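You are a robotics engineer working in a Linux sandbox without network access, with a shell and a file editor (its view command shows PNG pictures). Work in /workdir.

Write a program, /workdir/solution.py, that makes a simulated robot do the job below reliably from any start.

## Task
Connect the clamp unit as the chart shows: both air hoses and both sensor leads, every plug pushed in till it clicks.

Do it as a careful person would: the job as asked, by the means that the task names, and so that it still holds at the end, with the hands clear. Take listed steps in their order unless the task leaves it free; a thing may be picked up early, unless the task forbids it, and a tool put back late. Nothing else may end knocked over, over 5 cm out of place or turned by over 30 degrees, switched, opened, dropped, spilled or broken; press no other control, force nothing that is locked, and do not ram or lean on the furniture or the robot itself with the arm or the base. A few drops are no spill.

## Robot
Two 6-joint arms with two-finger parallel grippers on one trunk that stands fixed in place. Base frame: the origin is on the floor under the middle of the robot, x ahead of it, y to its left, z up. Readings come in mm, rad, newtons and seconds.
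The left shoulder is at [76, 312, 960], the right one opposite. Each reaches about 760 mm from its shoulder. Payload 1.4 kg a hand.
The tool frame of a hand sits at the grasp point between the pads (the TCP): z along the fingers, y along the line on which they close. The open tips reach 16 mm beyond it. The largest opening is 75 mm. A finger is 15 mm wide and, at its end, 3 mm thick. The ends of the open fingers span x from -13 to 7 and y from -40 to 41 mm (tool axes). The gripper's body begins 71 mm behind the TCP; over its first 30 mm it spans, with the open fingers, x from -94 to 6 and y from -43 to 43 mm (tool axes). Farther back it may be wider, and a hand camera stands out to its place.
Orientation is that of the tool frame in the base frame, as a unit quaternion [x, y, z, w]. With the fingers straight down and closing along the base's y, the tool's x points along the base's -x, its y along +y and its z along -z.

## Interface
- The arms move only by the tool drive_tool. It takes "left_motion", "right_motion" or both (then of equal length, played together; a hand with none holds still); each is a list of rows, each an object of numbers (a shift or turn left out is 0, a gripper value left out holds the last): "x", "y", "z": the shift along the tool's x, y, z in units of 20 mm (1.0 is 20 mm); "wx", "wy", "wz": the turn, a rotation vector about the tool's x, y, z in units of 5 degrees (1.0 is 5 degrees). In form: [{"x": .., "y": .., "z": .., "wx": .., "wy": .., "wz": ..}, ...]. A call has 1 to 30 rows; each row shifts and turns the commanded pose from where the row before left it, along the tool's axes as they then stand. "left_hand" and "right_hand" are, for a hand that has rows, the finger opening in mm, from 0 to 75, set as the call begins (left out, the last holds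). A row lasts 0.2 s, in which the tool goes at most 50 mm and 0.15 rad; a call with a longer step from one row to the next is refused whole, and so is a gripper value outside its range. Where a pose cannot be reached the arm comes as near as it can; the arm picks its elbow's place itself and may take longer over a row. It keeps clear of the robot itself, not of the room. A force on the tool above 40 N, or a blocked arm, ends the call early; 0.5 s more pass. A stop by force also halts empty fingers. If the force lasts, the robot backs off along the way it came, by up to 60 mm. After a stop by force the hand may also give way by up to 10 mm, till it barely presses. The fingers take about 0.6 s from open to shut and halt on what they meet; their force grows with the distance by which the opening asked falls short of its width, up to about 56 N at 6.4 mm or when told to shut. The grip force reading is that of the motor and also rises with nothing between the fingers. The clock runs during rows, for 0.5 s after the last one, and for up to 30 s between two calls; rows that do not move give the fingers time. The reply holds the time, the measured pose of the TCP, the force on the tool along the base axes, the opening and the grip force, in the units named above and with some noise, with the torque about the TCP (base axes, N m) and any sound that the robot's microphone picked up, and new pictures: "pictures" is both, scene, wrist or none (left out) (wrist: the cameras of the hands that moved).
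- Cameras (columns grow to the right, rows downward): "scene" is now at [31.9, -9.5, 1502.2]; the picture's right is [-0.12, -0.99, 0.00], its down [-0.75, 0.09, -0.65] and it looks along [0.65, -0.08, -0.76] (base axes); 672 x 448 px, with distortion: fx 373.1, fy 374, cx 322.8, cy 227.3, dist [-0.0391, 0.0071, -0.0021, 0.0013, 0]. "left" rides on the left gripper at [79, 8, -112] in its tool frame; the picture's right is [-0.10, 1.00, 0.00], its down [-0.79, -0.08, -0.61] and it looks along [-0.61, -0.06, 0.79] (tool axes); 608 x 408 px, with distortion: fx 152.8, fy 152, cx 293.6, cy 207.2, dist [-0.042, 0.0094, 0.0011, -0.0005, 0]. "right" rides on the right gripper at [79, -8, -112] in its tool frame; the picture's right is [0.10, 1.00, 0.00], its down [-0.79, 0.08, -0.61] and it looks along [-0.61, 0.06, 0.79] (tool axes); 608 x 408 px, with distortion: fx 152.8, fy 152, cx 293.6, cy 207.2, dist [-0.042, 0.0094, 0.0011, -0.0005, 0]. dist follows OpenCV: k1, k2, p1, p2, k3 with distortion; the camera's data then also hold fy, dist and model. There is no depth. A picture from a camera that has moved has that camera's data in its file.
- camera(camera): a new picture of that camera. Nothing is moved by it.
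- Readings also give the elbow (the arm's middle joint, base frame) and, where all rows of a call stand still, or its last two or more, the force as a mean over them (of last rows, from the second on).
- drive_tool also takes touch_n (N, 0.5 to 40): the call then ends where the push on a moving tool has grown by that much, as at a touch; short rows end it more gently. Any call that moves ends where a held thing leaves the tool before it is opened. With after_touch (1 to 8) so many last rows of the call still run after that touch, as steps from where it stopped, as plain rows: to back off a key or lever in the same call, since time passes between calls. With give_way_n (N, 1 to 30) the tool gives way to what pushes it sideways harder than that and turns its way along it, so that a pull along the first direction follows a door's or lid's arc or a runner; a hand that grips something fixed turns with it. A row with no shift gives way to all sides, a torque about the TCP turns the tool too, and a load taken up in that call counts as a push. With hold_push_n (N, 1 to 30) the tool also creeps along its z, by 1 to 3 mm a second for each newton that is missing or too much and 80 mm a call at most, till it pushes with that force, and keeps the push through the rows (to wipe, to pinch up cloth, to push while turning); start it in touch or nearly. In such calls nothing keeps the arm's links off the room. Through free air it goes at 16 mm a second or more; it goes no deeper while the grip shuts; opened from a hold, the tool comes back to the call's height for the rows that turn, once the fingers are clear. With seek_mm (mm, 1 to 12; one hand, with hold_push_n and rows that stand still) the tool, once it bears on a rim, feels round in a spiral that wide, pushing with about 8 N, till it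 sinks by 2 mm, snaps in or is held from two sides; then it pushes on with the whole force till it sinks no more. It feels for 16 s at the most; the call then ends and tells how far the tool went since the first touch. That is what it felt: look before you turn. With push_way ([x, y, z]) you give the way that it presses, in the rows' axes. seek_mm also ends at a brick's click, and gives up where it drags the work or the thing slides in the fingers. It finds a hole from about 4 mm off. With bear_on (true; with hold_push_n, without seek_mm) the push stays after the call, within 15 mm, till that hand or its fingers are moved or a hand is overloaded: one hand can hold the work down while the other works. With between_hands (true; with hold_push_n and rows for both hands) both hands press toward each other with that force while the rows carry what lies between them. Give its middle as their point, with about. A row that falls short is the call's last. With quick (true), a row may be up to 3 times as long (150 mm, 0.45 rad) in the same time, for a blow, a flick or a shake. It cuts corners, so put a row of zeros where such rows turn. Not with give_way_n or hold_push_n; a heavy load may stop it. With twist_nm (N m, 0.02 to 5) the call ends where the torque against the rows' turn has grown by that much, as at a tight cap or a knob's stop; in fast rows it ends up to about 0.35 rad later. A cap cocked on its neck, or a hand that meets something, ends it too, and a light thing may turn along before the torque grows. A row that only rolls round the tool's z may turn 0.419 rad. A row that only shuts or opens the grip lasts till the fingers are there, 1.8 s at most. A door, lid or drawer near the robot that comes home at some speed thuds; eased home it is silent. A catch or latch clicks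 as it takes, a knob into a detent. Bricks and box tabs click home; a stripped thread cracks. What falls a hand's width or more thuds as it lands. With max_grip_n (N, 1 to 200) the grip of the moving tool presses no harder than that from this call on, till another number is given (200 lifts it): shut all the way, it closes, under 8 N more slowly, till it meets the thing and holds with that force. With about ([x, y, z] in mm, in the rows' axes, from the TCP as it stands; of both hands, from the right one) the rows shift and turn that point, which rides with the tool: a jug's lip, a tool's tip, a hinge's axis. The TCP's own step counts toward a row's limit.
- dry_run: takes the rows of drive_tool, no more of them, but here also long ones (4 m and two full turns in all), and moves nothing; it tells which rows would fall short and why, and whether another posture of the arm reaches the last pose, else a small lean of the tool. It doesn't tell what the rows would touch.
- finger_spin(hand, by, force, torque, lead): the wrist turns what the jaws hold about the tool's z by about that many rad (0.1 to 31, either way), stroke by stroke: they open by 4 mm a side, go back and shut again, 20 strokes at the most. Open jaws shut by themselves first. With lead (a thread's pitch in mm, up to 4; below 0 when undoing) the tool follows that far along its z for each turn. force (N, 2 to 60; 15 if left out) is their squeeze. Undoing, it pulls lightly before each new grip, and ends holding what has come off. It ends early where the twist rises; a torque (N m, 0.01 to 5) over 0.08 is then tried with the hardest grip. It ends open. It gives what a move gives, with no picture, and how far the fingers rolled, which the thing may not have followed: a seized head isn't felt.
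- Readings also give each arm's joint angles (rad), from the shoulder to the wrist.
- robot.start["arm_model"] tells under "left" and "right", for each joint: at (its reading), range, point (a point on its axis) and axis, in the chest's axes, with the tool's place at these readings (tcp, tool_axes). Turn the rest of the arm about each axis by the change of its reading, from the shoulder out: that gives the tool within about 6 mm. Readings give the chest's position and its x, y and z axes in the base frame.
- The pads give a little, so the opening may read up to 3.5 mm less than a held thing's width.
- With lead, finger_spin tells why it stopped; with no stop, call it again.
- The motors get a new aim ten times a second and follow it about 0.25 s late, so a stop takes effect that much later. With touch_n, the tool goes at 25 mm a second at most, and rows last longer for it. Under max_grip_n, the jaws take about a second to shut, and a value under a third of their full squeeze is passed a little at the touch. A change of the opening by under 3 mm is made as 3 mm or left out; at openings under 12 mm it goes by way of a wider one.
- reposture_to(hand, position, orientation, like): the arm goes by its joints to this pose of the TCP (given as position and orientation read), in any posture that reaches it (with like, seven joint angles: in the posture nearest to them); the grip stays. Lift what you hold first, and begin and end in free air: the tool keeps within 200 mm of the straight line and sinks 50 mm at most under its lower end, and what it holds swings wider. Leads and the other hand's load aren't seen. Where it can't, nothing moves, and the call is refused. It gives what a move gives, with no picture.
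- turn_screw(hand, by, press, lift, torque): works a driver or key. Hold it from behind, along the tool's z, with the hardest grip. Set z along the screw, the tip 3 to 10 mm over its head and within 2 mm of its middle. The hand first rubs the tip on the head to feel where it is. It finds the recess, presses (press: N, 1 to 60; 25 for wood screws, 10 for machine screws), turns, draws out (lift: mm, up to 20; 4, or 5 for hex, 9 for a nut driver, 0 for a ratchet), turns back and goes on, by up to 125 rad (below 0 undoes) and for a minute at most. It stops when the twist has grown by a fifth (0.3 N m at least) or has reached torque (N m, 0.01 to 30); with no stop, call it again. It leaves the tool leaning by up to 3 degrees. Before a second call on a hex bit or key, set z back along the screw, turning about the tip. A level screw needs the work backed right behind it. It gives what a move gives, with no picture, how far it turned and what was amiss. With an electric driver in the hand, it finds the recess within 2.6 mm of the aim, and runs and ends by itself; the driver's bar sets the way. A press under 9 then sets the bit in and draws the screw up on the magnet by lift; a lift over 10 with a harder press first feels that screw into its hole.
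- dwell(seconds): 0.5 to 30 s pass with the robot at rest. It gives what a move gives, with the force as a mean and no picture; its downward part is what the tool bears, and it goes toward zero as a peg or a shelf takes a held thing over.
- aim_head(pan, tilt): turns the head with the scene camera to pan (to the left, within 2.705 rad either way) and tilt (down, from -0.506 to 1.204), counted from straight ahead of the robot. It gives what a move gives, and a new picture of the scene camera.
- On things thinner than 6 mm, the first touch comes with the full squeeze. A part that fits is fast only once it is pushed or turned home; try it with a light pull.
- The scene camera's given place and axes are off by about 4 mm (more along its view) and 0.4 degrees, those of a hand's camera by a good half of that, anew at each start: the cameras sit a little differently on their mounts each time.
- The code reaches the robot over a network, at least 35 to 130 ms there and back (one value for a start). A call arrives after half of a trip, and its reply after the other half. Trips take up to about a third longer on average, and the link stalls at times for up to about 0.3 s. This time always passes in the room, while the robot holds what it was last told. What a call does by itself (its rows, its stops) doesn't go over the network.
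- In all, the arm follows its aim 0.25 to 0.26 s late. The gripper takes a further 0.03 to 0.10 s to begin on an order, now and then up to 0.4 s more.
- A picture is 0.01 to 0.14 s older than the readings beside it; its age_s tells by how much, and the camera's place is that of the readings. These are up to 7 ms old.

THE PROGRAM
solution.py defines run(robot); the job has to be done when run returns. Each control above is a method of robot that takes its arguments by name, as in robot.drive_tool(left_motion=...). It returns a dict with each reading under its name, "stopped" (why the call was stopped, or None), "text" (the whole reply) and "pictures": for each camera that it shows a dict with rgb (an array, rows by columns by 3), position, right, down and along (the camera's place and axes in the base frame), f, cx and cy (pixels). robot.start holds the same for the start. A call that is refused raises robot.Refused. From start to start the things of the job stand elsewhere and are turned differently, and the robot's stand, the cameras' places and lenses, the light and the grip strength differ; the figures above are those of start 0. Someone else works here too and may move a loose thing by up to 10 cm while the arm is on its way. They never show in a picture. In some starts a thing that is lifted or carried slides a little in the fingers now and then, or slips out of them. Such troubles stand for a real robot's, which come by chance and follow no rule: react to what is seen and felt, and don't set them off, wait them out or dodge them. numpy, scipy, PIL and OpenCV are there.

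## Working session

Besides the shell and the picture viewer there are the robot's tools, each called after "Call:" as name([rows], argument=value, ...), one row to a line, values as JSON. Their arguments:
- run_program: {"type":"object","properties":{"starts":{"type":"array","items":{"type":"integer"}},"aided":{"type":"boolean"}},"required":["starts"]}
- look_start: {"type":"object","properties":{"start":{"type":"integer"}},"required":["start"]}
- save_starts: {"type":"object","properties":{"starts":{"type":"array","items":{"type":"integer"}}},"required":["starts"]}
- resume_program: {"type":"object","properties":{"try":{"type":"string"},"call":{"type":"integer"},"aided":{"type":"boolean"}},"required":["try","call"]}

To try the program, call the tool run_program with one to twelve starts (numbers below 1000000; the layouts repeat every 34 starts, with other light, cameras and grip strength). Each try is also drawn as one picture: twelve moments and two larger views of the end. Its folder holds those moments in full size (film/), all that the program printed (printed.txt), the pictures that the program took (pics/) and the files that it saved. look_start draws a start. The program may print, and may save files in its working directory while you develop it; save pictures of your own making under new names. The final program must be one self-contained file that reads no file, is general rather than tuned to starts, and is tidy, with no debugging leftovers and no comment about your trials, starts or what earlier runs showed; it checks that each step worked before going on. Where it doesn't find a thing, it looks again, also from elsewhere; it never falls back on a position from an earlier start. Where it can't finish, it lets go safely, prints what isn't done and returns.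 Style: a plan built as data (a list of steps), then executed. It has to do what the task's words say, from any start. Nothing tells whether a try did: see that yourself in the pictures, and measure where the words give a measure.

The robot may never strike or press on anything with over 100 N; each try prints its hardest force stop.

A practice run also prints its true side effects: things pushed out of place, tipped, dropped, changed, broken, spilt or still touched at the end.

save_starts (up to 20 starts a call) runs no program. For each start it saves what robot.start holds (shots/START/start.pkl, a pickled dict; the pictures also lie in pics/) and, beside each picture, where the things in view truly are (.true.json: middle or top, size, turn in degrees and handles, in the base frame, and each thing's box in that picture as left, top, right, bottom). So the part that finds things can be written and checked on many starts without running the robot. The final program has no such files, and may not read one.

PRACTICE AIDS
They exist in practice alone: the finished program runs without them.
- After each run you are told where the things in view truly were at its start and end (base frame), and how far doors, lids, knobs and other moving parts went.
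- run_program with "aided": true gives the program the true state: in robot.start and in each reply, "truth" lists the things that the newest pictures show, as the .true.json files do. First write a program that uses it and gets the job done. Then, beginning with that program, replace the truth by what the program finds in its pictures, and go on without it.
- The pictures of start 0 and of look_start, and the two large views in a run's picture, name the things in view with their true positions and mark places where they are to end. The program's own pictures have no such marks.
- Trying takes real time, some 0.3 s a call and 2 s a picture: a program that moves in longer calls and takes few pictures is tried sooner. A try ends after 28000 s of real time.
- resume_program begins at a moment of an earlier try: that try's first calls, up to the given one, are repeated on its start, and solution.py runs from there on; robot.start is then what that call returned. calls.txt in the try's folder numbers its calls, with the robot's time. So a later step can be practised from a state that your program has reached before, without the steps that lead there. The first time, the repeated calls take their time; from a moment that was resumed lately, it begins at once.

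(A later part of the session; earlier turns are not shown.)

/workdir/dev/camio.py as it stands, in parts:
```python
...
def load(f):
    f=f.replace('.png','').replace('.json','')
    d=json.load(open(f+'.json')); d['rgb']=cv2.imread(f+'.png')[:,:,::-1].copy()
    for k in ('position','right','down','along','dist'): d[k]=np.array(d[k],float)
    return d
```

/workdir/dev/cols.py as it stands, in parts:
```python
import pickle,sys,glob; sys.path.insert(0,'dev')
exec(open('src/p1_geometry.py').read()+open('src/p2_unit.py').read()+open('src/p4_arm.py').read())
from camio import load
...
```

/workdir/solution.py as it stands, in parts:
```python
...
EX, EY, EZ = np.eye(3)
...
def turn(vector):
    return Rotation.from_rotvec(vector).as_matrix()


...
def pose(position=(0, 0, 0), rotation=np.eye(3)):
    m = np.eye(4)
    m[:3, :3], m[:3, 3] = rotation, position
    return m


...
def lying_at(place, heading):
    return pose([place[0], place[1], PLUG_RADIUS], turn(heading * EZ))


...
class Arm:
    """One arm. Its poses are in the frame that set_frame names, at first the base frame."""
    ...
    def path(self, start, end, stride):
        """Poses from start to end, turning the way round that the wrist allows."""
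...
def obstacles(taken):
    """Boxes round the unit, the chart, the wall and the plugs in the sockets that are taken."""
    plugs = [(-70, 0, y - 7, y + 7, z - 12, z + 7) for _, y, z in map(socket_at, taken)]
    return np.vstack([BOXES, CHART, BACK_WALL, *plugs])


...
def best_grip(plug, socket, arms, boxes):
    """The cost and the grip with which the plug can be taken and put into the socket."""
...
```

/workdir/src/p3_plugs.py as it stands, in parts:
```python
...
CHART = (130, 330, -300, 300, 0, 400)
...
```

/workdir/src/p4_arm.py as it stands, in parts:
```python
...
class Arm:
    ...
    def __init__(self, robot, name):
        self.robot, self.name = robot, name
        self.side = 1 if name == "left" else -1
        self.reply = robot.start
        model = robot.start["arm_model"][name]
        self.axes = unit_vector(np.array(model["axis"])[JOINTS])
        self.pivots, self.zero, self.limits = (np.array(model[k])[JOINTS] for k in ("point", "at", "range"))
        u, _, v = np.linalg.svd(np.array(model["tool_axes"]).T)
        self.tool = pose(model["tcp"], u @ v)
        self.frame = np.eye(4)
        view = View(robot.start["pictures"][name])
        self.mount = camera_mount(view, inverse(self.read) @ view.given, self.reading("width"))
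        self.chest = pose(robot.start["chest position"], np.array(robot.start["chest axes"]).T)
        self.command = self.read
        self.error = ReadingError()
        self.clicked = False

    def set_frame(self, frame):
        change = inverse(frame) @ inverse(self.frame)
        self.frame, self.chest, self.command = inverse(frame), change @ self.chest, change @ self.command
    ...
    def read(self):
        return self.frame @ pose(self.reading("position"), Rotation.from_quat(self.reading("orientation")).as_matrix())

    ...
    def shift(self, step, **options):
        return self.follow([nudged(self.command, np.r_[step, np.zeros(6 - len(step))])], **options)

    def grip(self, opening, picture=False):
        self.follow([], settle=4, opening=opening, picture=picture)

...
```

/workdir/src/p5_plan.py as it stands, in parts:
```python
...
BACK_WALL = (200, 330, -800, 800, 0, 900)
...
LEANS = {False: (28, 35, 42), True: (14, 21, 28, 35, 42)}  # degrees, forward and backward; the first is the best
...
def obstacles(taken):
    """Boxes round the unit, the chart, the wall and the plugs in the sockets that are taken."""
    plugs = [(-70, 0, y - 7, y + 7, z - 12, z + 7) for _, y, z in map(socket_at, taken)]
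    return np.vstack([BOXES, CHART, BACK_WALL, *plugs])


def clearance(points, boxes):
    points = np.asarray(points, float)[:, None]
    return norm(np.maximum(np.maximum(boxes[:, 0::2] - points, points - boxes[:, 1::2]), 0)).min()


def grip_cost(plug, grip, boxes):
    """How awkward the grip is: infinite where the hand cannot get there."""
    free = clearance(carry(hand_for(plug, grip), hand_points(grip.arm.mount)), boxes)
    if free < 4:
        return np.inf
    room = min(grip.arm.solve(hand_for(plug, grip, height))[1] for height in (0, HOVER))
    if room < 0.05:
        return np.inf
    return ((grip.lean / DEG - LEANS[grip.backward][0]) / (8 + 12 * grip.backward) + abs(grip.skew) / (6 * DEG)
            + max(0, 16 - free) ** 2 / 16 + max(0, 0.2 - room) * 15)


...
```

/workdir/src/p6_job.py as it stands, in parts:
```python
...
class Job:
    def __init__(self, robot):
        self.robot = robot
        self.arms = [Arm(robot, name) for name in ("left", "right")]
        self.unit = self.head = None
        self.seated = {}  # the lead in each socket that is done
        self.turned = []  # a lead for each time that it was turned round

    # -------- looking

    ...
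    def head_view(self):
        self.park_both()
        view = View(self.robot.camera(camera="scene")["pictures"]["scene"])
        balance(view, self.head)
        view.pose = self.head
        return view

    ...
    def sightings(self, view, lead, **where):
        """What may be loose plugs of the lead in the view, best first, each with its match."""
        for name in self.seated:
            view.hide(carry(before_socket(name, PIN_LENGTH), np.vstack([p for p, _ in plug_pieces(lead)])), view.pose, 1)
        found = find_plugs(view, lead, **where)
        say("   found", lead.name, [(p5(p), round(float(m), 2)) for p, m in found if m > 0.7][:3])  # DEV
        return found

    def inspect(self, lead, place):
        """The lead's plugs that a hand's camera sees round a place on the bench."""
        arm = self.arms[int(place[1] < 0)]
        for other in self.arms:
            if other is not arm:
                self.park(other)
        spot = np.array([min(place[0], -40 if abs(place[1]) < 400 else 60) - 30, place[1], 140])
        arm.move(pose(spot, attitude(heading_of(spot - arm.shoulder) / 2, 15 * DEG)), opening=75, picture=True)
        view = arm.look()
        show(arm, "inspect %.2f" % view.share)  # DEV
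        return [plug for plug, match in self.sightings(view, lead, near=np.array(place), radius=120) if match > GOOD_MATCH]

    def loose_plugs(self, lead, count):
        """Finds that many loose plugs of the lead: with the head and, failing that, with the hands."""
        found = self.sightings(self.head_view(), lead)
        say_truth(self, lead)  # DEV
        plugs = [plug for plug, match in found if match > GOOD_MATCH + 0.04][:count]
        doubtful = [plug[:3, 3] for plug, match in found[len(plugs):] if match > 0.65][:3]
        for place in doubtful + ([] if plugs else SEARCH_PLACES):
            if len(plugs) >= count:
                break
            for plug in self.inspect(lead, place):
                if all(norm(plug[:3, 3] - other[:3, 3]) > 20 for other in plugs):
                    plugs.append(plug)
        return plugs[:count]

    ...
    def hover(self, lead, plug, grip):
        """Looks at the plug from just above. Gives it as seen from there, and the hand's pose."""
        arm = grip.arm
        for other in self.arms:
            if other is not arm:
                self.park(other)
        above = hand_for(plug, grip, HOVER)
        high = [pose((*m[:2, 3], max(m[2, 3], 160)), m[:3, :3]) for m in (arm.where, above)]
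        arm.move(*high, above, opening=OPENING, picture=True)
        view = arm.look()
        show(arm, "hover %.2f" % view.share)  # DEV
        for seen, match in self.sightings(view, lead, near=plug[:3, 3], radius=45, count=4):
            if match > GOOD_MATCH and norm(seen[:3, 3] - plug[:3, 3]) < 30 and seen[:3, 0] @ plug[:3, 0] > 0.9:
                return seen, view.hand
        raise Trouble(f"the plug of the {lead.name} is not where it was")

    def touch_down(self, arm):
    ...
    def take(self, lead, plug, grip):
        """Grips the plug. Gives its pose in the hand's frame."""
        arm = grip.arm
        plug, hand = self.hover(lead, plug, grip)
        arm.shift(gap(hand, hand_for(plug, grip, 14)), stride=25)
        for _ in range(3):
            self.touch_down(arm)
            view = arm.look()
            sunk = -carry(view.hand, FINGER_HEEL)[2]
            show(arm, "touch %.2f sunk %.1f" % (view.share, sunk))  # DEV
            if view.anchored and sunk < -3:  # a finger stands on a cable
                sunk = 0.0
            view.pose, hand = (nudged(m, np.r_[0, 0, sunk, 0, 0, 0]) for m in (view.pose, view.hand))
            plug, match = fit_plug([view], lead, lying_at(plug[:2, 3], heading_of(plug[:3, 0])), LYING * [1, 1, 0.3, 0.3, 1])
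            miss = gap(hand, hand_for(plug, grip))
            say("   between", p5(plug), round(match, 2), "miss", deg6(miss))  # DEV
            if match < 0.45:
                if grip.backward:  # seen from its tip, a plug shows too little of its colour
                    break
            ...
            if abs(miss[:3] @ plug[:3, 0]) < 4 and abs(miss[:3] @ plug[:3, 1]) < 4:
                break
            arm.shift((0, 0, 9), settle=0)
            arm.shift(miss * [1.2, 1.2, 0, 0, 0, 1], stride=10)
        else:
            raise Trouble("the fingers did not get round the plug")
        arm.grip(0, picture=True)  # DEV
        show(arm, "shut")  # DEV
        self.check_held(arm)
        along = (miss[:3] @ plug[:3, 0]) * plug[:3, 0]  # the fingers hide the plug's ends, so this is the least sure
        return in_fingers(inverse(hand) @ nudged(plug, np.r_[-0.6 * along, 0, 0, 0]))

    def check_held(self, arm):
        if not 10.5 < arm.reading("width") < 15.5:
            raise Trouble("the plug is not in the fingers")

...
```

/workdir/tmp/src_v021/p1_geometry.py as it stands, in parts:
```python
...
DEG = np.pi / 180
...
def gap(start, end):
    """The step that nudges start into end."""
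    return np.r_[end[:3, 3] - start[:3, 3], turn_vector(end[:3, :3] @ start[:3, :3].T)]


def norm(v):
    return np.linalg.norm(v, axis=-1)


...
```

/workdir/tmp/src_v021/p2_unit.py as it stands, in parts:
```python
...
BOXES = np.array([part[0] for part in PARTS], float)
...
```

```bash
cd /workdir && cat src/p3_plugs.py; cat dev/dbg.py; cat dev/t_route.py; cat dev/t_free.py
```

```text
# ---------------------------------------------------------------- the plugs
# A plug's frame: x toward its tip, the origin in the middle of its coloured body.

Lead = namedtuple("Lead", "name colour air sockets")
BLACK = Lead("black hose", (0.25, 0.25, 0.25), True, ("OPEN", "2"))
YELLOW = Lead("yellow lead", (1.05, 0.92, 0.28), False, ("SWITCH", "X2"))
BLUE = Lead("blue hose", (0.25, 0.42, 0.95), True, ("4", "SHUT"))
GREEN = Lead("green lead", (0.25, 0.68, 0.33), False, ("X3", "PART"))
BRASS = (0.68, 0.57, 0.33)
TIP = 33.0
PLUG_RADIUS = 7.2
PIN_LENGTH = 13.0
BENCH = (-184, 330, -605, 605)  # the x and y ranges of its top
FARTHEST = 250  # the x beyond which no plug can be reached
CHART = (130, 330, -300, 300, 0, 400)
LYING = np.array([10, 10, 0.8, 2 * DEG, 20 * DEG])  # doubt in a plug's x, y, z, pitch and heading


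def lying_at(place, heading):
    return pose([place[0], place[1], PLUG_RADIUS], turn(heading * EZ))


def plug_pieces(lead):
    """The convex pieces of a plug, from the tip backward: their points, and which stain they show."""
    angles = np.arange(12) * np.pi / 6
    pin, cable = (3.5, 2.6) if lead.air else (4.5, 2.0)
    metal = (0.0, float(lead.air))
    pieces = [([(0, pin - 1.5), (2, pin), (13, pin)], metal),
              ([(13, PLUG_RADIUS), (23, PLUG_RADIUS)], metal),
              ([(23, PLUG_RADIUS), (44.5, PLUG_RADIUS), (48, 4)], (1.0, 0.0)),
              ([(48, 4), (57, 3.5)], (1.0, 0.0)),
              ([(57, cable), (72, cable)], (1.0, 0.0))]
    return [(np.vstack([np.c_[0 * angles + TIP - back, r * np.cos(angles), r * np.sin(angles)] for back, r in rings]),
             np.array(stain)) for rings, stain in pieces]


def hue_share(rgb, colour):
    """How much of this colour's hue each pixel holds."""
    hue = np.subtract(colour, np.mean(colour))
    chroma = rgb - rgb.mean(-1, keepdims=True)
    along = chroma @ unit_vector(hue)
    return ((along - 0.7 * norm(chroma - along[..., None] * unit_vector(hue)) - 0.005) / norm(hue)).astype(np.float32)


def stains(view, lead, distance):
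    """Per pixel, from 0 to 1, how much it looks like the lead and like brass, for a plug about that far off."""
    def disc(radius):
        size = int(radius * view.focal[0] / distance) * 2 + 3
        return cv2.getStructuringElement(cv2.MORPH_ELLIPSE, (size, size))

    def stain(colour, least):
        share = hue_share(view.rgb, colour)
        peak = cv2.GaussianBlur(cv2.dilate(share, disc(3)), (0, 0), 1)
        return np.clip(share / np.maximum(0.75 * peak, least), 0, 1)

    brass = stain(BRASS, 0.3) * lead.air
    if lead is not BLACK:
        return np.dstack([stain(lead.colour, np.clip(distance / 1200, 0.22, 0.5)), brass])
    light = view.rgb.max(2)
    dark = np.clip((0.8 - light / np.maximum(cv2.morphologyEx(light, cv2.MORPH_CLOSE, disc(13)), 0.05)) / 0.4, 0, 1)
    return np.dstack([dark * np.clip(1.3 - 4 * np.ptp(view.rgb, axis=2) / (light + 0.3), 0, 1), brass])


def on_bench(points, margin=0.0):
    x, y = points[..., 0], points[..., 1]
    return (x > BENCH[0] + margin) & (x < BENCH[1] - margin) & (y > BENCH[2] + margin) & (y < BENCH[3] - margin)


def at_height(view, pixels, height):
    """Where the pixels' rays come down to that height."""
    rays, eye = view.rays(pixels), view.pose[:3, 3]
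    return eye + rays * ((height - eye[2]) / np.minimum(rays[..., 2], -1e-3))[..., None]


class Patch:
    """The pixels round a plug in one view, for comparing with the plug's model."""

    def __init__(self, view, lead, plug, margin):
        self.view, self.pieces = view, plug_pieces(lead)
        eye = view.pose[:3, 3]
        distance = norm(plug[:3, 3] - eye)
        outline = view.project(carry(plug, np.vstack([points for points, _ in self.pieces])))
        mask = np.zeros_like(view.hidden)
        cv2.fillConvexPoly(mask, cv2.convexHull(np.rint(outline).astype(np.int32)), 1)
        size = int(margin * view.focal[0] / distance + 2) * 2 + 1
        self.pixels = np.argwhere(cv2.dilate(mask, np.ones((size, size), np.uint8)))[:, ::-1]
        self.seen = view.stains(lead, distance)[self.pixels[:, 1], self.pixels[:, 0]]
        rays = view.rays(self.pixels.astype(float))
        part, axis, depth = cast(eye, rays)
        behind = FACE_COLOURS[part, axis]
        clear = view.shows(self.pixels) & (depth * norm(rays) > distance - 10)
        plain = (part < 0) & on_bench(at_height(view, self.pixels.astype(float), 0), 3)
        alike = ~plain if lead is BLACK else hue_share(behind, lead.colour) > 0.2
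        self.weight = np.c_[clear & ~alike, clear & (hue_share(behind, BRASS) < 0.2) & lead.air].astype(float)
        self.weight[self.outside(carry(plug, [(TIP - back, y, z) for back, r in ((64, 5), (95, 22))
                                              for y in (-r, r) for z in (-r, r)])) < 0] = 0

    def outside(self, points):
        """How many pixels each pixel lies outside the outline of a convex body."""
        hull = cv2.convexHull(self.view.project(points).astype(np.float32))[:, 0]
        normals = unit_vector(np.roll(hull, -1, 0) - hull)[:, ::-1] * [1, -1]
        return (self.pixels @ normals.T - (hull * normals).sum(1)).max(1)

    def drawn(self, plug):
        image = np.zeros_like(self.seen)
        eye = carry(inverse(plug), self.view.pose[:3, 3])[0]
        for points, stain in sorted(self.pieces, key=lambda piece: -abs(piece[0][:, 0].mean() - eye)):
            cover = 0.5 - 0.5 * np.tanh(self.outside(carry(plug, points)) / 1.2)
            image += cover[:, None] * (stain - image)
        return image

    def misfit(self, plug):
        return ((self.drawn(plug) - self.seen) * self.weight).ravel()

    def match(self, plug):
        """From 0 to 1: how well the picture shows a plug there."""
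        drawn = self.drawn(plug)
        weight = self.weight * (self.outside(carry(plug, np.vstack([p for p, _ in self.pieces]))) < 2)[:, None]
        shared, due = (weight * drawn * self.seen).sum(0), (weight * drawn ** 2).sum(0)
        shape = 2 * shared[0] / (due[0] + (weight * self.seen ** 2).sum(0)[0] + 0.05 * (drawn[:, 0] ** 2).sum() + 1)
        return shape * min(1.0, (shared[1] + 2) / (0.4 * due[1] + 2))


def has_cable(view, lead, plug):
    """Whether the lead's colour goes on behind the plug, as far as the view can tell."""
    image = view.stains(lead, norm(plug[:3, 3] - view.pose[:3, 3]))
    arc = np.array([level(angle) for angle in np.arange(-45, 46, 3) * DEG])
    gaps = 0
    for length in (20, 35, 50):  # another lead may lie across it at one of these
        points = carry(plug, (-24, 0, -3) - length * arc)
        pixels = view.project(points)
        if view.shows(pixels).all() and in_sight(view.pose[:3, 3], points).all():
            gaps += view.colours(pixels, image)[:, 0].max() < 0.12
    return gaps < 2


def fit_plug(views, lead, guess, doubt):
    """The plug's pose that fits the views best, and how well it matches the last of them."""
    def moved(step):
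        step = step * doubt
        return guess @ pose(step[:3], turn(np.r_[0, step[3:]]))

    step = np.zeros(5)
    for margin in (6, 3):
        patches = [Patch(view, lead, moved(step), margin) for view in views]

        def misfit(s):
            return np.concatenate([patch.misfit(moved(s)) / 0.6 for patch in patches] + [s])

        for _ in range(5):
            now = misfit(step)
            probes = np.diag([0.1, 0.1, 0.1, 0.005, 0.005] / doubt)
            rates = np.stack([(misfit(step + probe) - now) / probe.sum() for probe in probes], 1)
            change = np.linalg.solve(rates.T @ rates, -rates.T @ now)
            step = step + change
            if np.all(np.abs(change) < probes.diagonal()):
                break
    return moved(step), patches[-1].match(moved(step))


def plug_candidates(view, lead, near, radius, count):
    """Rough poses of what may be the lead's plugs lying on the bench within the radius."""
    eye = view.pose[:3, 3]
    image = view.stains(lead, norm(near - eye))
    pixels = np.argwhere((image[..., 0] > 0.45) & (view.hidden == 0))[:, ::-1].astype(float)
    places = at_height(view, pixels, PLUG_RADIUS)
    places = places[on_bench(places, -15) & (places[:, 0] < FARTHEST) & (norm(places - near) < radius)]
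    places = places[np.unique(np.rint(places[:, :2] / 2.5), axis=0, return_index=True)[1]]
    places = places[in_sight(eye, places) & ~((places[:, 0] > CHART[0]) & (np.abs(places[:, 1]) < CHART[3]))]
    if not len(places):
        return []
    probes = np.array([(x, y, 0, 1 / 12) for x in (7, 2, -3, -8) for y in (-4.5, 0, 4.5)]  # x, y, stain, weight
                      + [(x, 0, 0, 0.1) for x in (-18, -24, -32)]
                      + [(x, y, 0, -0.12) for x, r in ((5, 12), (-7, 12), (-26, 9)) for y in (-r, r)]
                      + [(x, 0, 0, -0.2) for x in (19, 27)]
                      + [(x, y, 1, 0.15) for x, y in ((16, -3), (16, 3), (24, 0))])
    headings = np.arange(30) * np.pi / 15
    scores = []
    for heading in headings:
        across = unit_vector(np.cross(places - eye, level(heading)))[:, None]
        points = places[:, None] + probes[:, :1] * level(heading) + probes[:, 1:2] * across
        seen = view.colours(view.project(points), image)
        scores.append(seen[:, np.arange(len(probes)), probes[:, 2].astype(int)] @ probes[:, 3])
    scores, found = np.array(scores), []
    while len(found) < count and scores.max() > 0.3:
        h, p = np.unravel_index(scores.argmax(), scores.shape)
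        found.append(lying_at(places[p], headings[h]))
        scores[np.ix_(np.abs(wrap(headings - headings[h])) < 1, norm(places - places[p]) < 16)] = 0
    return found


def find_plugs(view, lead, near=np.zeros(3), radius=1000.0, count=8):
    """The plugs of the lead that lie in view, best first, each with its match."""
    fits = [fit_plug([view], lead, guess, LYING) for guess in plug_candidates(view, lead, near, radius, count)]
    plugs = []
    for plug, match in sorted(fits, key=lambda fit: -fit[1]):
        whole = view.shows(view.project(carry(plug, np.outer((0, 8, 16), EX)))).all() and has_cable(view, lead, plug)
        if whole and all(norm(plug[:3, 3] - other[:3, 3]) > 14 for other, _ in plugs):
            plugs.append((plug, match))
    return plugs


# ================= development only
import pickle as _pk, time as _tm
np.set_printoptions(precision=2, suppress=True, linewidth=200)
_LOG = []
def say(*a):
    with open('dbg.txt', 'a') as f: print(*a, file=f)
def deg6(e): return np.round(np.asarray(e) * [1, 1, 1, 1 / DEG, 1 / DEG, 1 / DEG], 1)
class Spy:
    def __init__(s, robot): s.r = robot; s.start = robot.start; s.Refused = robot.Refused; s.n = 0; s.truth = robot.start.get('truth')
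    def __getattr__(s, name):
        def call(**k):
            rep = getattr(s.r, name)(**k); s.n += 1
            if rep.get('truth'): s.truth = rep['truth']
            _LOG.append((name, k, {a: b for a, b in rep.items() if a != 'pictures'}))
            for c, p in rep.get('pictures', {}).items():
                _pk.dump({a: b for a, b in p.items() if a != 'rgb'}, open(f'c{s.n:03d}_{c}.pk', 'wb'))
            return rep
        return call
def dump_log(): _pk.dump(_LOG, open('log.pkl', 'wb'))
def extra(rep): return [l for l in rep['text'].split('\n') if not any(l.startswith(p) for p in ('left_', 'right_', 'chest', 'head', 'time_s', 'left joints', 'right joints'))]
def show(arm, tag=''):
    r = arm.reply
    say(arm.robot.n, tag, 't', r['time_s'], 'at', arm.where[:3, 3], 'lag', deg6(gap(arm.command, arm.read)), 'F', arm.reading('contact_force'), 'w', arm.reading('width'), arm.reading('gripper_force'), extra(r))
def true_plugs(robot, unit, colour):
    return [(carry(inverse(unit), t['centre']), t['yaw'], t['tilt']) for t in robot.truth if 'plug' in t['name'] and colour in t['name']]
def p5(p): return np.round(np.r_[p[:3,3],-np.arcsin(p[2,0])/DEG,heading_of(p[:,0])/DEG],1)
def say_truth(job, lead):
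    if job.robot.truth: say('   truth', [(np.round(c), y, t) for c, y, t in true_plugs(job.robot, job.unit, lead.name.split()[0])])
def say_held(job, view, held):
    if job.robot.truth:
        P = view.hand @ held
        c = [(carry(inverse(job.unit), t['centre']), t['yaw'], t['tilt']) for t in job.robot.truth if 'plug' in t['name']]
        if c:
            c = min(c, key=lambda t: norm(t[0] - P[:3, 3])); say('   true held', np.round(c[0] - carry(P, 4.5 * EX)), c[1], c[2])
import pickle,sys,glob,time,json; sys.path.insert(0,'dev')
exec(open('solution.py').read())
L=pickle.load(open('tmp/layouts.pk','rb'))
for st,(U,cam,T) in L.items():
    if U is None or st%2!=int(sys.argv[1]): continue
    class R: start=pickle.load(open(f'shots/{st}/start.pkl','rb'))
    arms=[Arm(R,n) for n in ('left','right')]
    for a in arms: a.set_frame(U)
    s=''; t0=time.time()
    def check(g,p,there,B):
        held=inverse(hand_for(p,g._replace(skew=0)))@p; ms=[hand_for(p,g)]
        for w in there: ms+=g.arm.path(ms[-1],w@inverse(held),30)
        return ' r%.2f f%.0f'%(min(g.arm.solve(m)[1] for m in ms),min(clearance(carry(m,hand_points(g.arm.mount)),B) for m in ms))
    def test(lead,P,B,n=0):
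        opts=[]
        for p,q in zip(P,P[::-1]):
            for so in lead.sockets:
                c,g=best_grip(p,so,arms,B); opts.append((c+socket_cost(lead,p,q,so),p,q,so,g))
        if cheapest(opts)[0]>9*(n+1):
            for p,q in zip(P,P[::-1]):
                c,g,pl=best_turn(lead,p,q,arms,taken); opts.append((c+9*(n+1),p,q,pl,g))
        c,p,q,so,g=cheapest(opts)
        if c==np.inf: return ' NONE'
        if not isinstance(so,str):
            side=partner_side(p,q)
            return ' B%.0f %s l%.0f>%s'%(c,'L' if side<0 else 'R',g.lean/DEG,np.round(p5(so)[[0,1,4]]).astype(int).tolist())+check(g,p,turning_route(p,so),B)+test(lead,[so,so@pose((0,side*92,0))],B,n+1)
        return ' %s:%s%.0f'%(so,g.arm.name[0],c)+check(g,p,route(lead,p,q,so,taken)[0],B)
    taken=list(BLACK.sockets+YELLOW.sockets)
    for lead in (BLUE,GREEN):
        tr=[(carry(inverse(U),t['centre']),t['yaw']) for t in T if 'plug' in t['name'] and lead.name.split()[0] in t['name']]
        P=[]
        for (c,y),(c2,_) in zip(tr,tr[::-1]):
            h=(y+90)*DEG; ref=(c-c2) if lead in (BLACK,YELLOW) else -EX
            if level(h)@ref<0: h+=np.pi
            P.append(lying_at(c-4.5*level(h)-6*EY,h))
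        s+=' |'+test(lead,P,obstacles(taken)); taken+=lead.sockets
    print(st,s,'%.0fs'%(time.time()-t0),flush=True)
import pickle,sys; sys.path.insert(0,'dev')
exec(open('solution.py').read())
L=pickle.load(open('tmp/layouts2.pk','rb'))
class R: start=pickle.load(open('shots/30/start.pkl','rb'))
arms=[Arm(R,n) for n in ('left','right')]
for a in arms: a.set_frame(L[30][0])
a=arms[1]
for p,tk in ((lying_at((-30.2,-282.5),-51.3*DEG),[]),(lying_at((-62.8,-252.3),-39*DEG),['X2'])):
  B=obstacles(tk)
  for lean in (28,35,42):
    s=''
    for sk in (-27,-18,-9,0,9,18):
        g=Grip(a,False,lean*DEG,sk*DEG); H=hand_points(a.mount); P=carry(hand_for(p,g),H)
        d=[clearance([q],B) for q in P]; k=np.argmin(d); s+=' | %d: %.1f %s'%(sk,d[k],H[k].round().astype(int))
    print(lean,s)
```

```bash
cd /workdir && cp -r src tmp/src_v025 && python3 - <<'EOF'
import re
def sub(path, a, b, n=1):
    s = open(path).read()
    assert s.count(a) >= 1, (path, a)
    open(path, 'w').write(s.replace(a, b) if n == 0 else s.replace(a, b, n))

sub('src/p6_job.py', "if view.anchored and sunk < -3:  # a finger", "if sunk < (-3 if view.anchored else -7):  # a finger")
sub('src/p6_job.py', """        plug, hand = self.hover(lead, plug, grip)
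        arm.shift(gap(hand""", """        plug, hand = self.hover(lead, plug, grip)
        arm.missed.append(grip)
        arm.shift(gap(hand""")
sub('src/p6_job.py', """        self.check_held(arm)
        along = (miss""", """        self.check_held(arm)
        arm.missed.clear()
        along = (miss""")
sub('src/p4_arm.py', """        self.clicked = False

    def set_frame""", """        self.clicked = False
        self.missed = []  # the grips that have failed since the last that held

    def set_frame""")
sub('src/p5_plan.py', """    plugs = [(-70, 0, y - 7, y + 7, z - 12, z + 7) for _, y, z in map(socket_at, taken)]
    return np.vstack([BOXES, CHART, BACK_WALL, *plugs])
""", """    plugs = [box for _, y, z in map(socket_at, taken)
             for box in ((-44, 0, y - 7, y + 7, z - 7, z + 7, 0), (-70, -44, y - 5, y + 5, z - 12, z + 5, 4))]
    return np.vstack([*[(*box, 0) for box in (*BOXES, CHART, BACK_WALL)], *plugs])
""")
sub('src/p5_plan.py', '''"""Boxes round the unit, the chart, the wall and the plugs in the sockets that are taken."""''',
 '''"""Boxes round the unit, the chart, the wall and the leads in the taken sockets, each with how far it yields."""''')
sub('src/p5_plan.py', """    return norm(np.maximum(np.maximum(boxes[:, 0::2] - points, points - boxes[:, 1::2]), 0)).min()""",
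"""    return (norm(np.maximum(np.maximum(boxes[:, 0:6:2] - points, points - boxes[:, 1:6:2]), 0)) + boxes[:, 6]).min()""")
sub('src/p5_plan.py', """    return ((grip.lean / DEG - LEANS[grip.backward][0]) / (8 + 12 * grip.backward) + abs(grip.skew) / (6 * DEG)
            + max(0, 16 - free) ** 2 / 16 + max(0, 0.2 - room) * 15)""",
"""    again = sum((grip.lean == other.lean) + (grip.skew == other.skew)
                for other in grip.arm.missed if grip.backward == other.backward)
    return ((grip.lean / DEG - LEANS[grip.backward][0]) / (8 + 12 * grip.backward) + abs(grip.skew) / (6 * DEG)
            + max(0, 16 - free) ** 2 / 16 + max(0, 0.2 - room) * 15 + 1.2 * again)""")
EOF
./mk.sh; export OMP_NUM_THREADS=1 OPENBLAS_NUM_THREADS=1; python3 dev/t_free.py; (python3 dev/t_route.py 0 > tmp/r0.txt 2>&1 &) ; python3 dev/t_route.py 1 > tmp/r1.txt 2>&1; sleep 20; cat tmp/r0.txt tmp/r1.txt | sort -n
```

```text
28  | -27: 0.0 [-45  36 -40] | -18: 0.0 [-45  36 -40] | -9: 0.0 [-45  36 -40] | 0: 0.0 [-45  36 -40] | 9: 2.0 [-45  36 -40] | 18: 3.1 [-52  40 -50]
35  | -27: 0.0 [-32  40 -50] | -18: 0.9 [-45  36 -40] | -9: 2.6 [-45  36 -40] | 0: 4.9 [-52  40 -50] | 9: 7.3 [-52  40 -50] | 18: 11.5 [-52  40 -50]
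42  | -27: 1.1 [-16  44 -60] | -18: 4.0 [-45  36 -40] | -9: 6.5 [-52  40 -50] | 0: 10.1 [-52  40 -50] | 9: 12.4 [-8 20 16] | 18: 14.2 [-8 20 16]
28  | -27: 0.0 [ -8  32 -30] | -18: 0.0 [-20  28 -22] | -9: 0.0 [-20  28 -22] | 0: 0.0 [-23  32 -30] | 9: 0.0 [-33  28 -22] | 18: 0.0 [-33  28 -22]
35  | -27: 0.0 [-20  28 -22] | -18: 0.0 [-20  28 -22] | -9: 0.1 [-33  28 -22] | 0: 0.0 [-33  28 -22] | 9: 0.0 [-33  28 -22] | 18: 3.7 [-33  28 -22]
42  | -27: 0.0 [-20  28 -22] | -18: 0.0 [-33  28 -22] | -9: 0.0 [-27  25 -13] | 0: 1.6 [-33  28 -22] | 9: 4.0 [-27  25 -13] | 18: 4.0 [-27  25 -13]
0  | B12 L l28>[0, 476, -66] r0.13 f33 4:l0 r0.21 f22 | B11 L l14>[-100, -441, 72] r0.25 f74 PART:r0 r0.35 f40 21s
3  | B11 L l14>[0, 440, -68] r0.42 f30 4:l0 r0.37 f22 | B11 L l14>[-60, -482, 65] r0.49 f76 PART:r0 r0.35 f40 20s
4  | B10 L l14>[60, 441, -76] r0.24 f27 4:l0 r0.27 f22 | B13 L l28>[0, -467, 65] r0.24 f27 PART:r0 r0.37 f40 15s
5  | B10 L l14>[40, 429, -83] r0.41 f19 4:l0 r0.37 f22 | B12 L l21>[-20, -456, 59] r0.17 f39 PART:r0 r0.37 f40 15s
6  | B10 L l14>[40, 440, -89] r0.21 f30 4:l0 r0.25 f22 | B13 L l28>[-60, -452, 54] r0.10 f23 PART:r0 r0.29 f40 18s
7  | B11 L l14>[20, 446, -68] r0.34 f20 4:l0 r0.36 f22 | B10 L l14>[-40, -462, 69] r0.50 f56 PART:r0 r0.35 f40 16s
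8  | B10 L l14>[20, 428, -90] r0.44 f19 4:l0 r0.36 f22 | B13 L l28>[-60, -459, 50] r0.14 f37 PART:r0 r0.37 f40 19s
10  | B13 L l28>[0, 471, -68] r0.15 f20 4:l0 r0.22 f22 | B11 L l14>[-100, -462, 68] r0.40 f86 PART:r0 r0.35 f40 21s
11  | B11 L l14>[40, 440, -64] r0.16 f30 4:l0 r0.20 f22 | B12 L l28>[20, -477, 77] r0.32 f20 PART:r0 r0.37 f40 13s
12  | B14 L l21>[20, 457, -80] r0.22 f10 4:l0 r0.29 f22 | B17 R l35>[-120, -428, -131] r0.09 f60 PART:r0 r0.21 f40 17s
13  | B10 L l14>[0, 432, -78] r0.32 f25 4:l0 r0.35 f22 | B11 L l21>[-40, -472, 64] r0.27 f47 PART:r0 r0.36 f40 16s
14  | B11 L l14>[0, 435, -71] r0.30 f24 4:l0 r0.32 f22 | B11 L l14>[-100, -406, 76] r0.40 f64 PART:r0 r0.34 f40 18s
15  | B11 L l14>[0, 430, -60] r0.27 f25 4:l0 r0.56 f22 | B11 L l14>[-40, -434, 72] r0.34 f28 PART:r0 r0.35 f40 12s
16  | B12 L l21>[0, 412, -103] r0.57 f15 4:l0 r0.17 f22 | B11 L l14>[-120, -451, 45] r0.50 f81 PART:r0 r0.36 f40 14s
18  | B12 L l21>[0, 444, -67] r0.35 f16 4:l0 r0.37 f22 | B11 L l14>[-40, -477, 67] r0.38 f67 PART:r0 r0.35 f40 15s
21  | B10 L l14>[0, 435, -82] r0.42 f25 4:l0 r0.36 f22 | B11 L l14>[-80, -430, 57] r0.49 f45 PART:r0 r0.35 f40 16s
23  | B10 L l14>[0, 427, -89] r0.44 f19 4:l0 r0.36 f22 | B11 L l14>[-80, -452, 50] r0.21 f61 PART:r0 r0.36 f40 18s
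25  | B11 L l14>[40, 433, -68] r0.12 f22 4:l0 r0.28 f22 | B11 L l14>[-80, -463, 62] r0.33 f73 PART:r0 r0.36 f40 16s
27  | B10 L l14>[0, 430, -90] r0.44 f24 4:l0 r0.36 f22 | PART:r3 r-0.08 f28 9s
28  | B14 R l21>[-60, 424, -84] r0.23 f35 4:l0 r0.22 f22 | B15 L l42>[-80, -459, 58] r0.13 f16 PART:r0 r0.37 f40 17s
29  | B12 R l14>[-40, 422, -68] r0.32 f21 4:l0 r0.22 f22 | B16 R l28>[-100, -447, -117] r0.18 f51 PART:r0 r0.28 f39 19s
30  | B10 L l14>[60, 447, -70] r0.23 f22 4:l0 r0.26 f22 | B15 R l14>[0, -385, 180] r0.59 f41 B20 L l14>[-80, -457, 66] r0.50 f65 PART:r0 r0.34 f40 18s
33  | B12 L l21>[-20, 451, -62] r0.07 f28 4:l0 r0.21 f22 | B11 L l21>[0, -483, 77] r0.23 f49 PART:r0 r0.36 f40 19s
```

```bash
cd /workdir && ls runs | tail -40 | tr '\n' ' '; ls shots | tr '\n' ' '; grep -h '^plan\|^unit' runs/025_start64/dbg.txt | head -20; python3 -c "
import pickle; L=pickle.load(open('tmp/layouts2.pk','rb')); print(sorted(k for k in L if L[k][0] is not None))"
```

```text
020_start80 020_start95 020_start96 020_start97 021_start102 021_start109 021_start114 021_start116 021_start117 021_start118 021_start123 021_start125 021_start127 021_start130 021_start131 021_start132 022_start100 022_start64 022_start66 022_start98 023_start132 023_start64 023_start66 023_start98 024_start132 024_start64 024_start66 024_start98 025_start35 025_start36 025_start43 025_start46 025_start51 025_start53 025_start54 025_start56 025_start58 025_start60 025_start64 025_start66 0 1 10 11 12 13 14 15 16 17 18 19 2 20 21 22 23 24 25 26 27 28 29 3 30 31 32 33 34 35 4 5 6 7 8 9 unit [464.05  12.75 740.  ] 0.24797970906094235
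plan uncross green lead [-124.  -331.6    7.2    0.8 -179. ] (True, 0.24434609527920614, 0.0) [ 100.  -380.     7.2   -0.   180. ] 0.0
plan black hose OPEN left F [-121.5  -35.2    7.2    0.   -87.6] 28.0 0.0 [30.  4.  0. 30.]
plan black hose 2 left F [-145.3  332.3    7.2   -0.9   76.7] 28.0 0.0 [0.]
plan yellow lead SWITCH right F [-67.6 -64.3   7.2   0.2  91. ] 28.0 0.0 [30.  4.  0. 30.]
plan yellow lead X2 right F [ -30.1 -282.6    7.2   -0.3  -51.2] 28.0 0.0 [2.08]
plan yellow lead X2 right F [ -30.2 -282.5    7.2   -0.3  -51.3] 28.0 0.0 [2.06]
plan yellow lead X2 right F [ -30.2 -282.5    7.2   -0.3  -51.3] 28.0 0.0 [2.08]
plan yellow lead X2 right F [ -30.2 -282.5    7.2   -0.3  -51.3] 28.0 0.0 [2.03]
plan yellow lead X2 right F [ -30.2 -282.5    7.2   -0.3  -51.2] 28.0 0.0 [2.01]
plan yellow lead X2 right F [ -30.2 -282.5    7.2   -0.3  -51.4] 28.0 0.0 [2.05]
plan yellow lead X2 right F [ -30.2 -282.5    7.2   -0.3  -51.3] 28.0 0.0 [2.03]
plan blue hose None left B [ 74.5 412.1   7.2   0.6 171.4] 14.0 0.0 [  inf   inf   inf   inf 10.27 14.16]
plan blue hose 4 left F [ 53.5 422.    7.2   0.6 -76.4] 28.0 0.0 [ 0.   25.   28.98 28.98]
plan blue hose SHUT left F [-55.9 116.1   7.2   0.  -27.6] 28.0 0.0 [0.]
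plan green lead None right B [ 105.2 -515.5    7.2    0.3 -156.3] 28.0 0.0 [  inf   inf   inf   inf 12.52 14.33]
plan green lead PART right F [  20.4 -476.1    7.2    0.3   67.5] 28.0 0.0 [25.    0.   29.69 29.69]
plan green lead X3 right F [-107.3 -268.7    7.2   -0.1  -36.8] 28.0 0.0 [0.]
plan yellow lead X2 right F [-47.3  -6.    7.2  -0.6  25.9] 42.0 0.0 [7.06]
plan yellow lead X2 right F [-44.4  -4.2   7.2  -0.6  25. ] 42.0 0.0 [ 9.16 23.67]
[0, 1, 2, 3, 4, 5, 6, 7, 8, 9, 10, 11, 12, 13, 14, 15, 16, 17, 18, 20, 21, 23, 24, 25, 26, 27, 28, 29, 30, 31, 32, 33]
```

```bash
cd /workdir && grep -n 'plan yellow lead X2 right F \[-4' -B6 -A6 runs/025_start64/dbg.txt | cut -c1-260 | head -50
cat > dev/t_plans.py <<'EOF'
import pickle,sys,glob,re; sys.path.insert(0,'dev')
exec(open('solution.py').read())
L=pickle.load(open('tmp/layouts2.pk','rb'))
runs=sorted(glob.glob('runs/02[015]_*'))[int(sys.argv[1])::2]
for run in runs:
    st=int(run.split('start')[1])%34
    txt=open(run+'/dbg.txt').read()
    m=re.search(r'unit \[(.*?)\] (\S+)',txt); U=pose(np.array(m[1].split(),float),turn(float(m[2])*DEG*EZ))
    class R: start=pickle.load(open(f'shots/{st}/start.pkl','rb'))
    arms=[Arm(R,n) for n in ('left','right')]
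    for a in arms: a.set_frame(U)
    taken=[]; s=''
    for m in re.finditer(r'^plan (\w+) \w+ (\w+) (\w+) F \[(.*?)\] (\S+) (\S+)',txt,re.M):
        if m[2]=='None': continue
        if m[2] in taken: continue
        v=np.array(m[4].split(),float); p=lying_at(v[:2],v[4]*DEG)
        c,g=best_grip(p,m[2],arms,obstacles(taken)); taken.append(m[2])
        if g is None or c>2.5 or abs(g.lean/DEG-float(m[5]))>1 or abs(g.skew/DEG-float(m[6]))>1:
            s+=' | %s %s was %.0f/%.0f now %s'%(m[2],v[[0,1,4]].round().astype(int).tolist(),float(m[5]),float(m[6]),'NONE' if g is None else '%.0f/%.0f c%.1f'%(g.lean/DEG,g.skew/DEG,c))
    print(run[5:],s,flush=True)
EOF
export OMP_NUM_THREADS=1 OPENBLAS_NUM_THREADS=1; (python3 dev/t_plans.py 0 > tmp/r0.txt 2>&1 &) ; python3 dev/t_plans.py 1 > tmp/r1.txt 2>&1; sleep 8; cat tmp/r0.txt tmp/r1.txt | sort
```

```text
414-seat PART 1.0
415-seat X3 0.91
416-   found yellow lead [(array([-67.4, -21.5,   7.2,  -0. ,  34.4]), 0.79), (array([-82.6, -30.6,   7.2,   0.1,  49.5]), 0.77), (array([ -45.9, -266.1,    7.2,    0.8,  142.5]), 0.76)]
417-   truth [(array([-15.,  -3.,  50.]), -88.0, 90), (array([ -29., -279.,    7.]), -142.0, 90)]
418-434 inspect 0.69 t 768.6 at [-109.52  -14.09  146.83] lag [-12.1   7.    6.5   1.1   0.1   1.5] F [-2.7, -2.2, -1.0] w 74.7 0.1 []
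419-   found yellow lead [(array([-47.3,  -6. ,   7.2,  -0.6,  25.9]), 0.88), (array([-67.1, -15.1,   7.2,  -0.6,  37.7]), 0.79), (array([-108.1,  -62. ,    6.9,   -0.6,   79.5]), 0.75)]
420:plan yellow lead X2 right F [-47.3  -6.    7.2  -0.6  25.9] 42.0 0.0 [7.06]
421-435 hover 0.61 t 772.8 at [-70.99  -6.07  90.2 ] lag [-13.8   5.4  10.1   0.9   1.    1.2] F [0.1, 0.3, 0.0] w 34.8 0.0 []
422-   found yellow lead [(array([-9.5, 16.9,  6.6,  1.3, 23.2]), 0.85), (array([-54.6,  -6.9,   6. ,  -0.1,  37.5]), 0.75), (array([ -25.7,   14.7,    6.9,   -3.4, -171.7]), 0.73)]
423-TROUBLE 435 the plug of the yellow lead is not where it was
424-   found yellow lead [(array([-82. , -30.2,   7.2,   0.1,  48.7]), 0.78), (array([ -45.7, -266.5,    7.2,    0.7,  143.3]), 0.77), (array([ -67.5,  -20.3,    7.1,    0.5, -165.2]), 0.76)]
425-   truth [(array([-15.,  -3.,  50.]), -88.0, 90), (array([ -29., -279.,    7.]), -142.0, 90)]
426-438 inspect 0.75 t 782.6 at [-122.81  -25.03  148.29] lag [-10.7   5.2   8.2   1.1   0.2   1.7] F [-1.5, -2.3, -0.4] w 74.7 0.1 []
427-   found yellow lead [(array([-44.4,  -4.2,   7.2,  -0.6,  25. ]), 0.89), (array([-61.7, -11.9,   7.2,  -0.6,  34. ]), 0.8), (array([-83.6, -27.7,   7.1,  -0.1,  53.3]), 0.78)]
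428:plan yellow lead X2 right F [-44.4  -4.2   7.2  -0.6  25. ] 42.0 0.0 [ 9.16 23.67]
429-439 hover 0.61 t 787.7 at [-66.91  -4.98  89.95] lag [-12.6   3.9   9.6   0.8   1.1   1.1] F [-0.2, -0.3, 1.4] w 34.8 0.1 []
430-   found yellow lead [(array([-18.5,  11.6,   6.6,  -0.1,  25.6]), 0.81), (array([ -62.1,   -7.3,    7. ,   -5. , -161.5]), 0.71), (array([ -84. ,  -26.6,    6.6,   -8.8, -153. ]), 0.71)]
431-TROUBLE 439 the plug of the yellow lead is not where it was
432-   found yellow lead [(array([-82.3, -30.3,   7.2,   0. ,  49.1]), 0.78), (array([ -67.7,  -20.3,    7.1,    0.5, -165.3]), 0.77), (array([ -45.8, -266.2,    7.2,    0.8,  142.7]), 0.76)]
433-   truth [(array([-15.,  -3.,  50.]), -88.0, 90), (array([ -29., -279.,    7.]), -142.0, 90)]
434-442 inspect 0.75 t 797.3 at [-120.99  -27.02  147.07] lag [-8.7  3.3  7.1  1.2  0.2  1.7] F [-1.4, -2.8, -0.9] w 74.7 0.1 []
435-   found yellow lead [(array([-43.3,  -3.1,   7.1,  -0.4,  23.9]), 0.9), (array([-80.1, -23.9,   7.1,  -0.4,  49.8]), 0.79), (array([-63. , -11.9,   7.2,  -0.7,  35.9]), 0.79)]
436:plan yellow lead X2 right F [-43.3  -3.1   7.1  -0.4  23.9] 42.0 0.0 [10.69 25.21]
437-443 hover 0.60 t 802.2 at [-65.22   1.05  87.08] lag [-12.4   9.    6.8   0.8   0.9   0.9] F [0.7, -0.4, 1.8] w 34.8 0.0 []
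438-   found yellow lead [(array([-22. ,   7.3,   6.7,  -1. ,  26. ]), 0.81), (array([ -58.1,   -6.7,    6.9,   -4.4, -164.2]), 0.71)]
439-TROUBLE 443 the plug of the yellow lead is not where it was
440-   found yellow lead [(array([ -90.2,  -35.9,    7.2,    0.4, -147.9]), 0.78), (array([ -45.6, -266.5,    7.2,    0.7,  143.5]), 0.77), (array([ -67.5,  -20.2,    7.1,    0.5, -165.5]), 0.76)]
441-   truth [(array([-15.,  -3.,  50.]), -88.0, 90), (array([ -29., -279.,    7.]), -142.0, 90)]
442-446 inspect 0.76 t 811.7 at [-128.93  -31.66  145.62] lag [-8.6  4.2  5.6  1.1  0.4  1.7] F [-2.2, -1.9, -0.5] w 74.7 0.1 []
020_start101 
020_start68 
020_start71 
020_start72 
020_start73 
020_start74 
020_start76 
020_start78 
020_start80 
020_start95 
020_start96 
020_start97 
021_start102 
021_start109 
021_start114  | X3 [-61, -252, -37] was 28/-9 now 42/9 c12.2
021_start116 
021_start117  | X3 [-97, -260, -50] was 28/0 now 35/0 c2.3
021_start118  | SHUT [-32, 179, 12] was 28/9 now 42/0 c3.4
021_start123 
021_start125  | SWITCH [-43, -77, 83] was 28/-9 now 42/-9 c3.9 | SHUT [-31, 186, 16] was 35/9 now 42/27 c6.8
021_start127 
021_start130 
021_start131 
021_start132 
025_start35 
025_start36 
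025_start43 
025_start46 
025_start51 
025_start53 
025_start54  | SWITCH [-45, 7, 73] was 28/0 now 35/0 c1.6
025_start56  | SHUT [-32, 176, 11] was 28/9 now 35/0 c1.9 | PART [9, -473, -149] was 28/18 now 28/18 c3.5
025_start58  | OPEN [-47, -9, -90] was 28/9 now 28/0 c2.5
025_start60 
025_start64  | X2 [-30, -283, -51] was 28/0 now 42/0 c3.9
025_start66 
```

```bash
cd /workdir && python3 - <<'EOF'
def sub(path, a, b, n=1):
    s = open(path).read()
    assert s.count(a) >= 1, (path, a)
    open(path, 'w').write(s.replace(a, b) if n == 0 else s.replace(a, b, n))

sub('src/p6_job.py', """        plug, hand = self.hover(lead, plug, grip)
        arm.missed.append(grip)
""", """        arm.missed.append((plug[:3, 3], grip))
        plug, hand = self.hover(lead, plug, grip)
""")
sub('src/p6_job.py', "arm.missed.clear()", "arm.missed.pop()")
sub('src/p4_arm.py', "# the grips that have failed since the last that held", "# where a grip has failed, and which")
sub('src/p5_plan.py', """    again = sum((grip.lean == other.lean) + (grip.skew == other.skew)
                for other in grip.arm.missed if grip.backward == other.backward)""",
"""    again = sum((grip.lean == other.lean) + (grip.skew == other.skew) for place, other in grip.arm.missed
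                if grip.backward == other.backward and norm(place - plug[:3, 3]) < 25)""")
sub('src/p6_job.py', """        self.turned = []  # a lead for each time that it was turned round
""", """        self.turned = []  # a lead for each time that it was turned round
        self.mirages = []  # a lead and a place for each time that a close look did not find its plug there
""")
sub('src/p6_job.py', """        return found

    def inspect(""", """        return found

    def likely(self, view, lead, **where):
        \"\"\"The sightings, those ranked lower that a close look has not borne out before.\"\"\"
        def doubt(plug):
            return 0.04 * sum(other is lead and norm(place - plug[:3, 3]) < 25 for other, place in self.mirages)

        found = [(plug, match - doubt(plug)) for plug, match in self.sightings(view, lead, **where)]
        return sorted(found, key=lambda sighting: -sighting[1])

    def inspect(""")
sub('src/p6_job.py', "for plug, match in self.sightings(view, lead, near=np.array(place), radius=120)", "for plug, match in self.likely(view, lead, near=np.array(place), radius=120)")
sub('src/p6_job.py', "found = self.sightings(self.head_view(), lead)", "found = self.likely(self.head_view(), lead)")
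sub('src/p6_job.py', """                return seen, view.hand
""", """                return seen, view.hand
        self.mirages.append((lead, plug[:3, 3]))
""")
EOF
./mk.sh; python3 -c "import solution"
```

```text
(no output)
```

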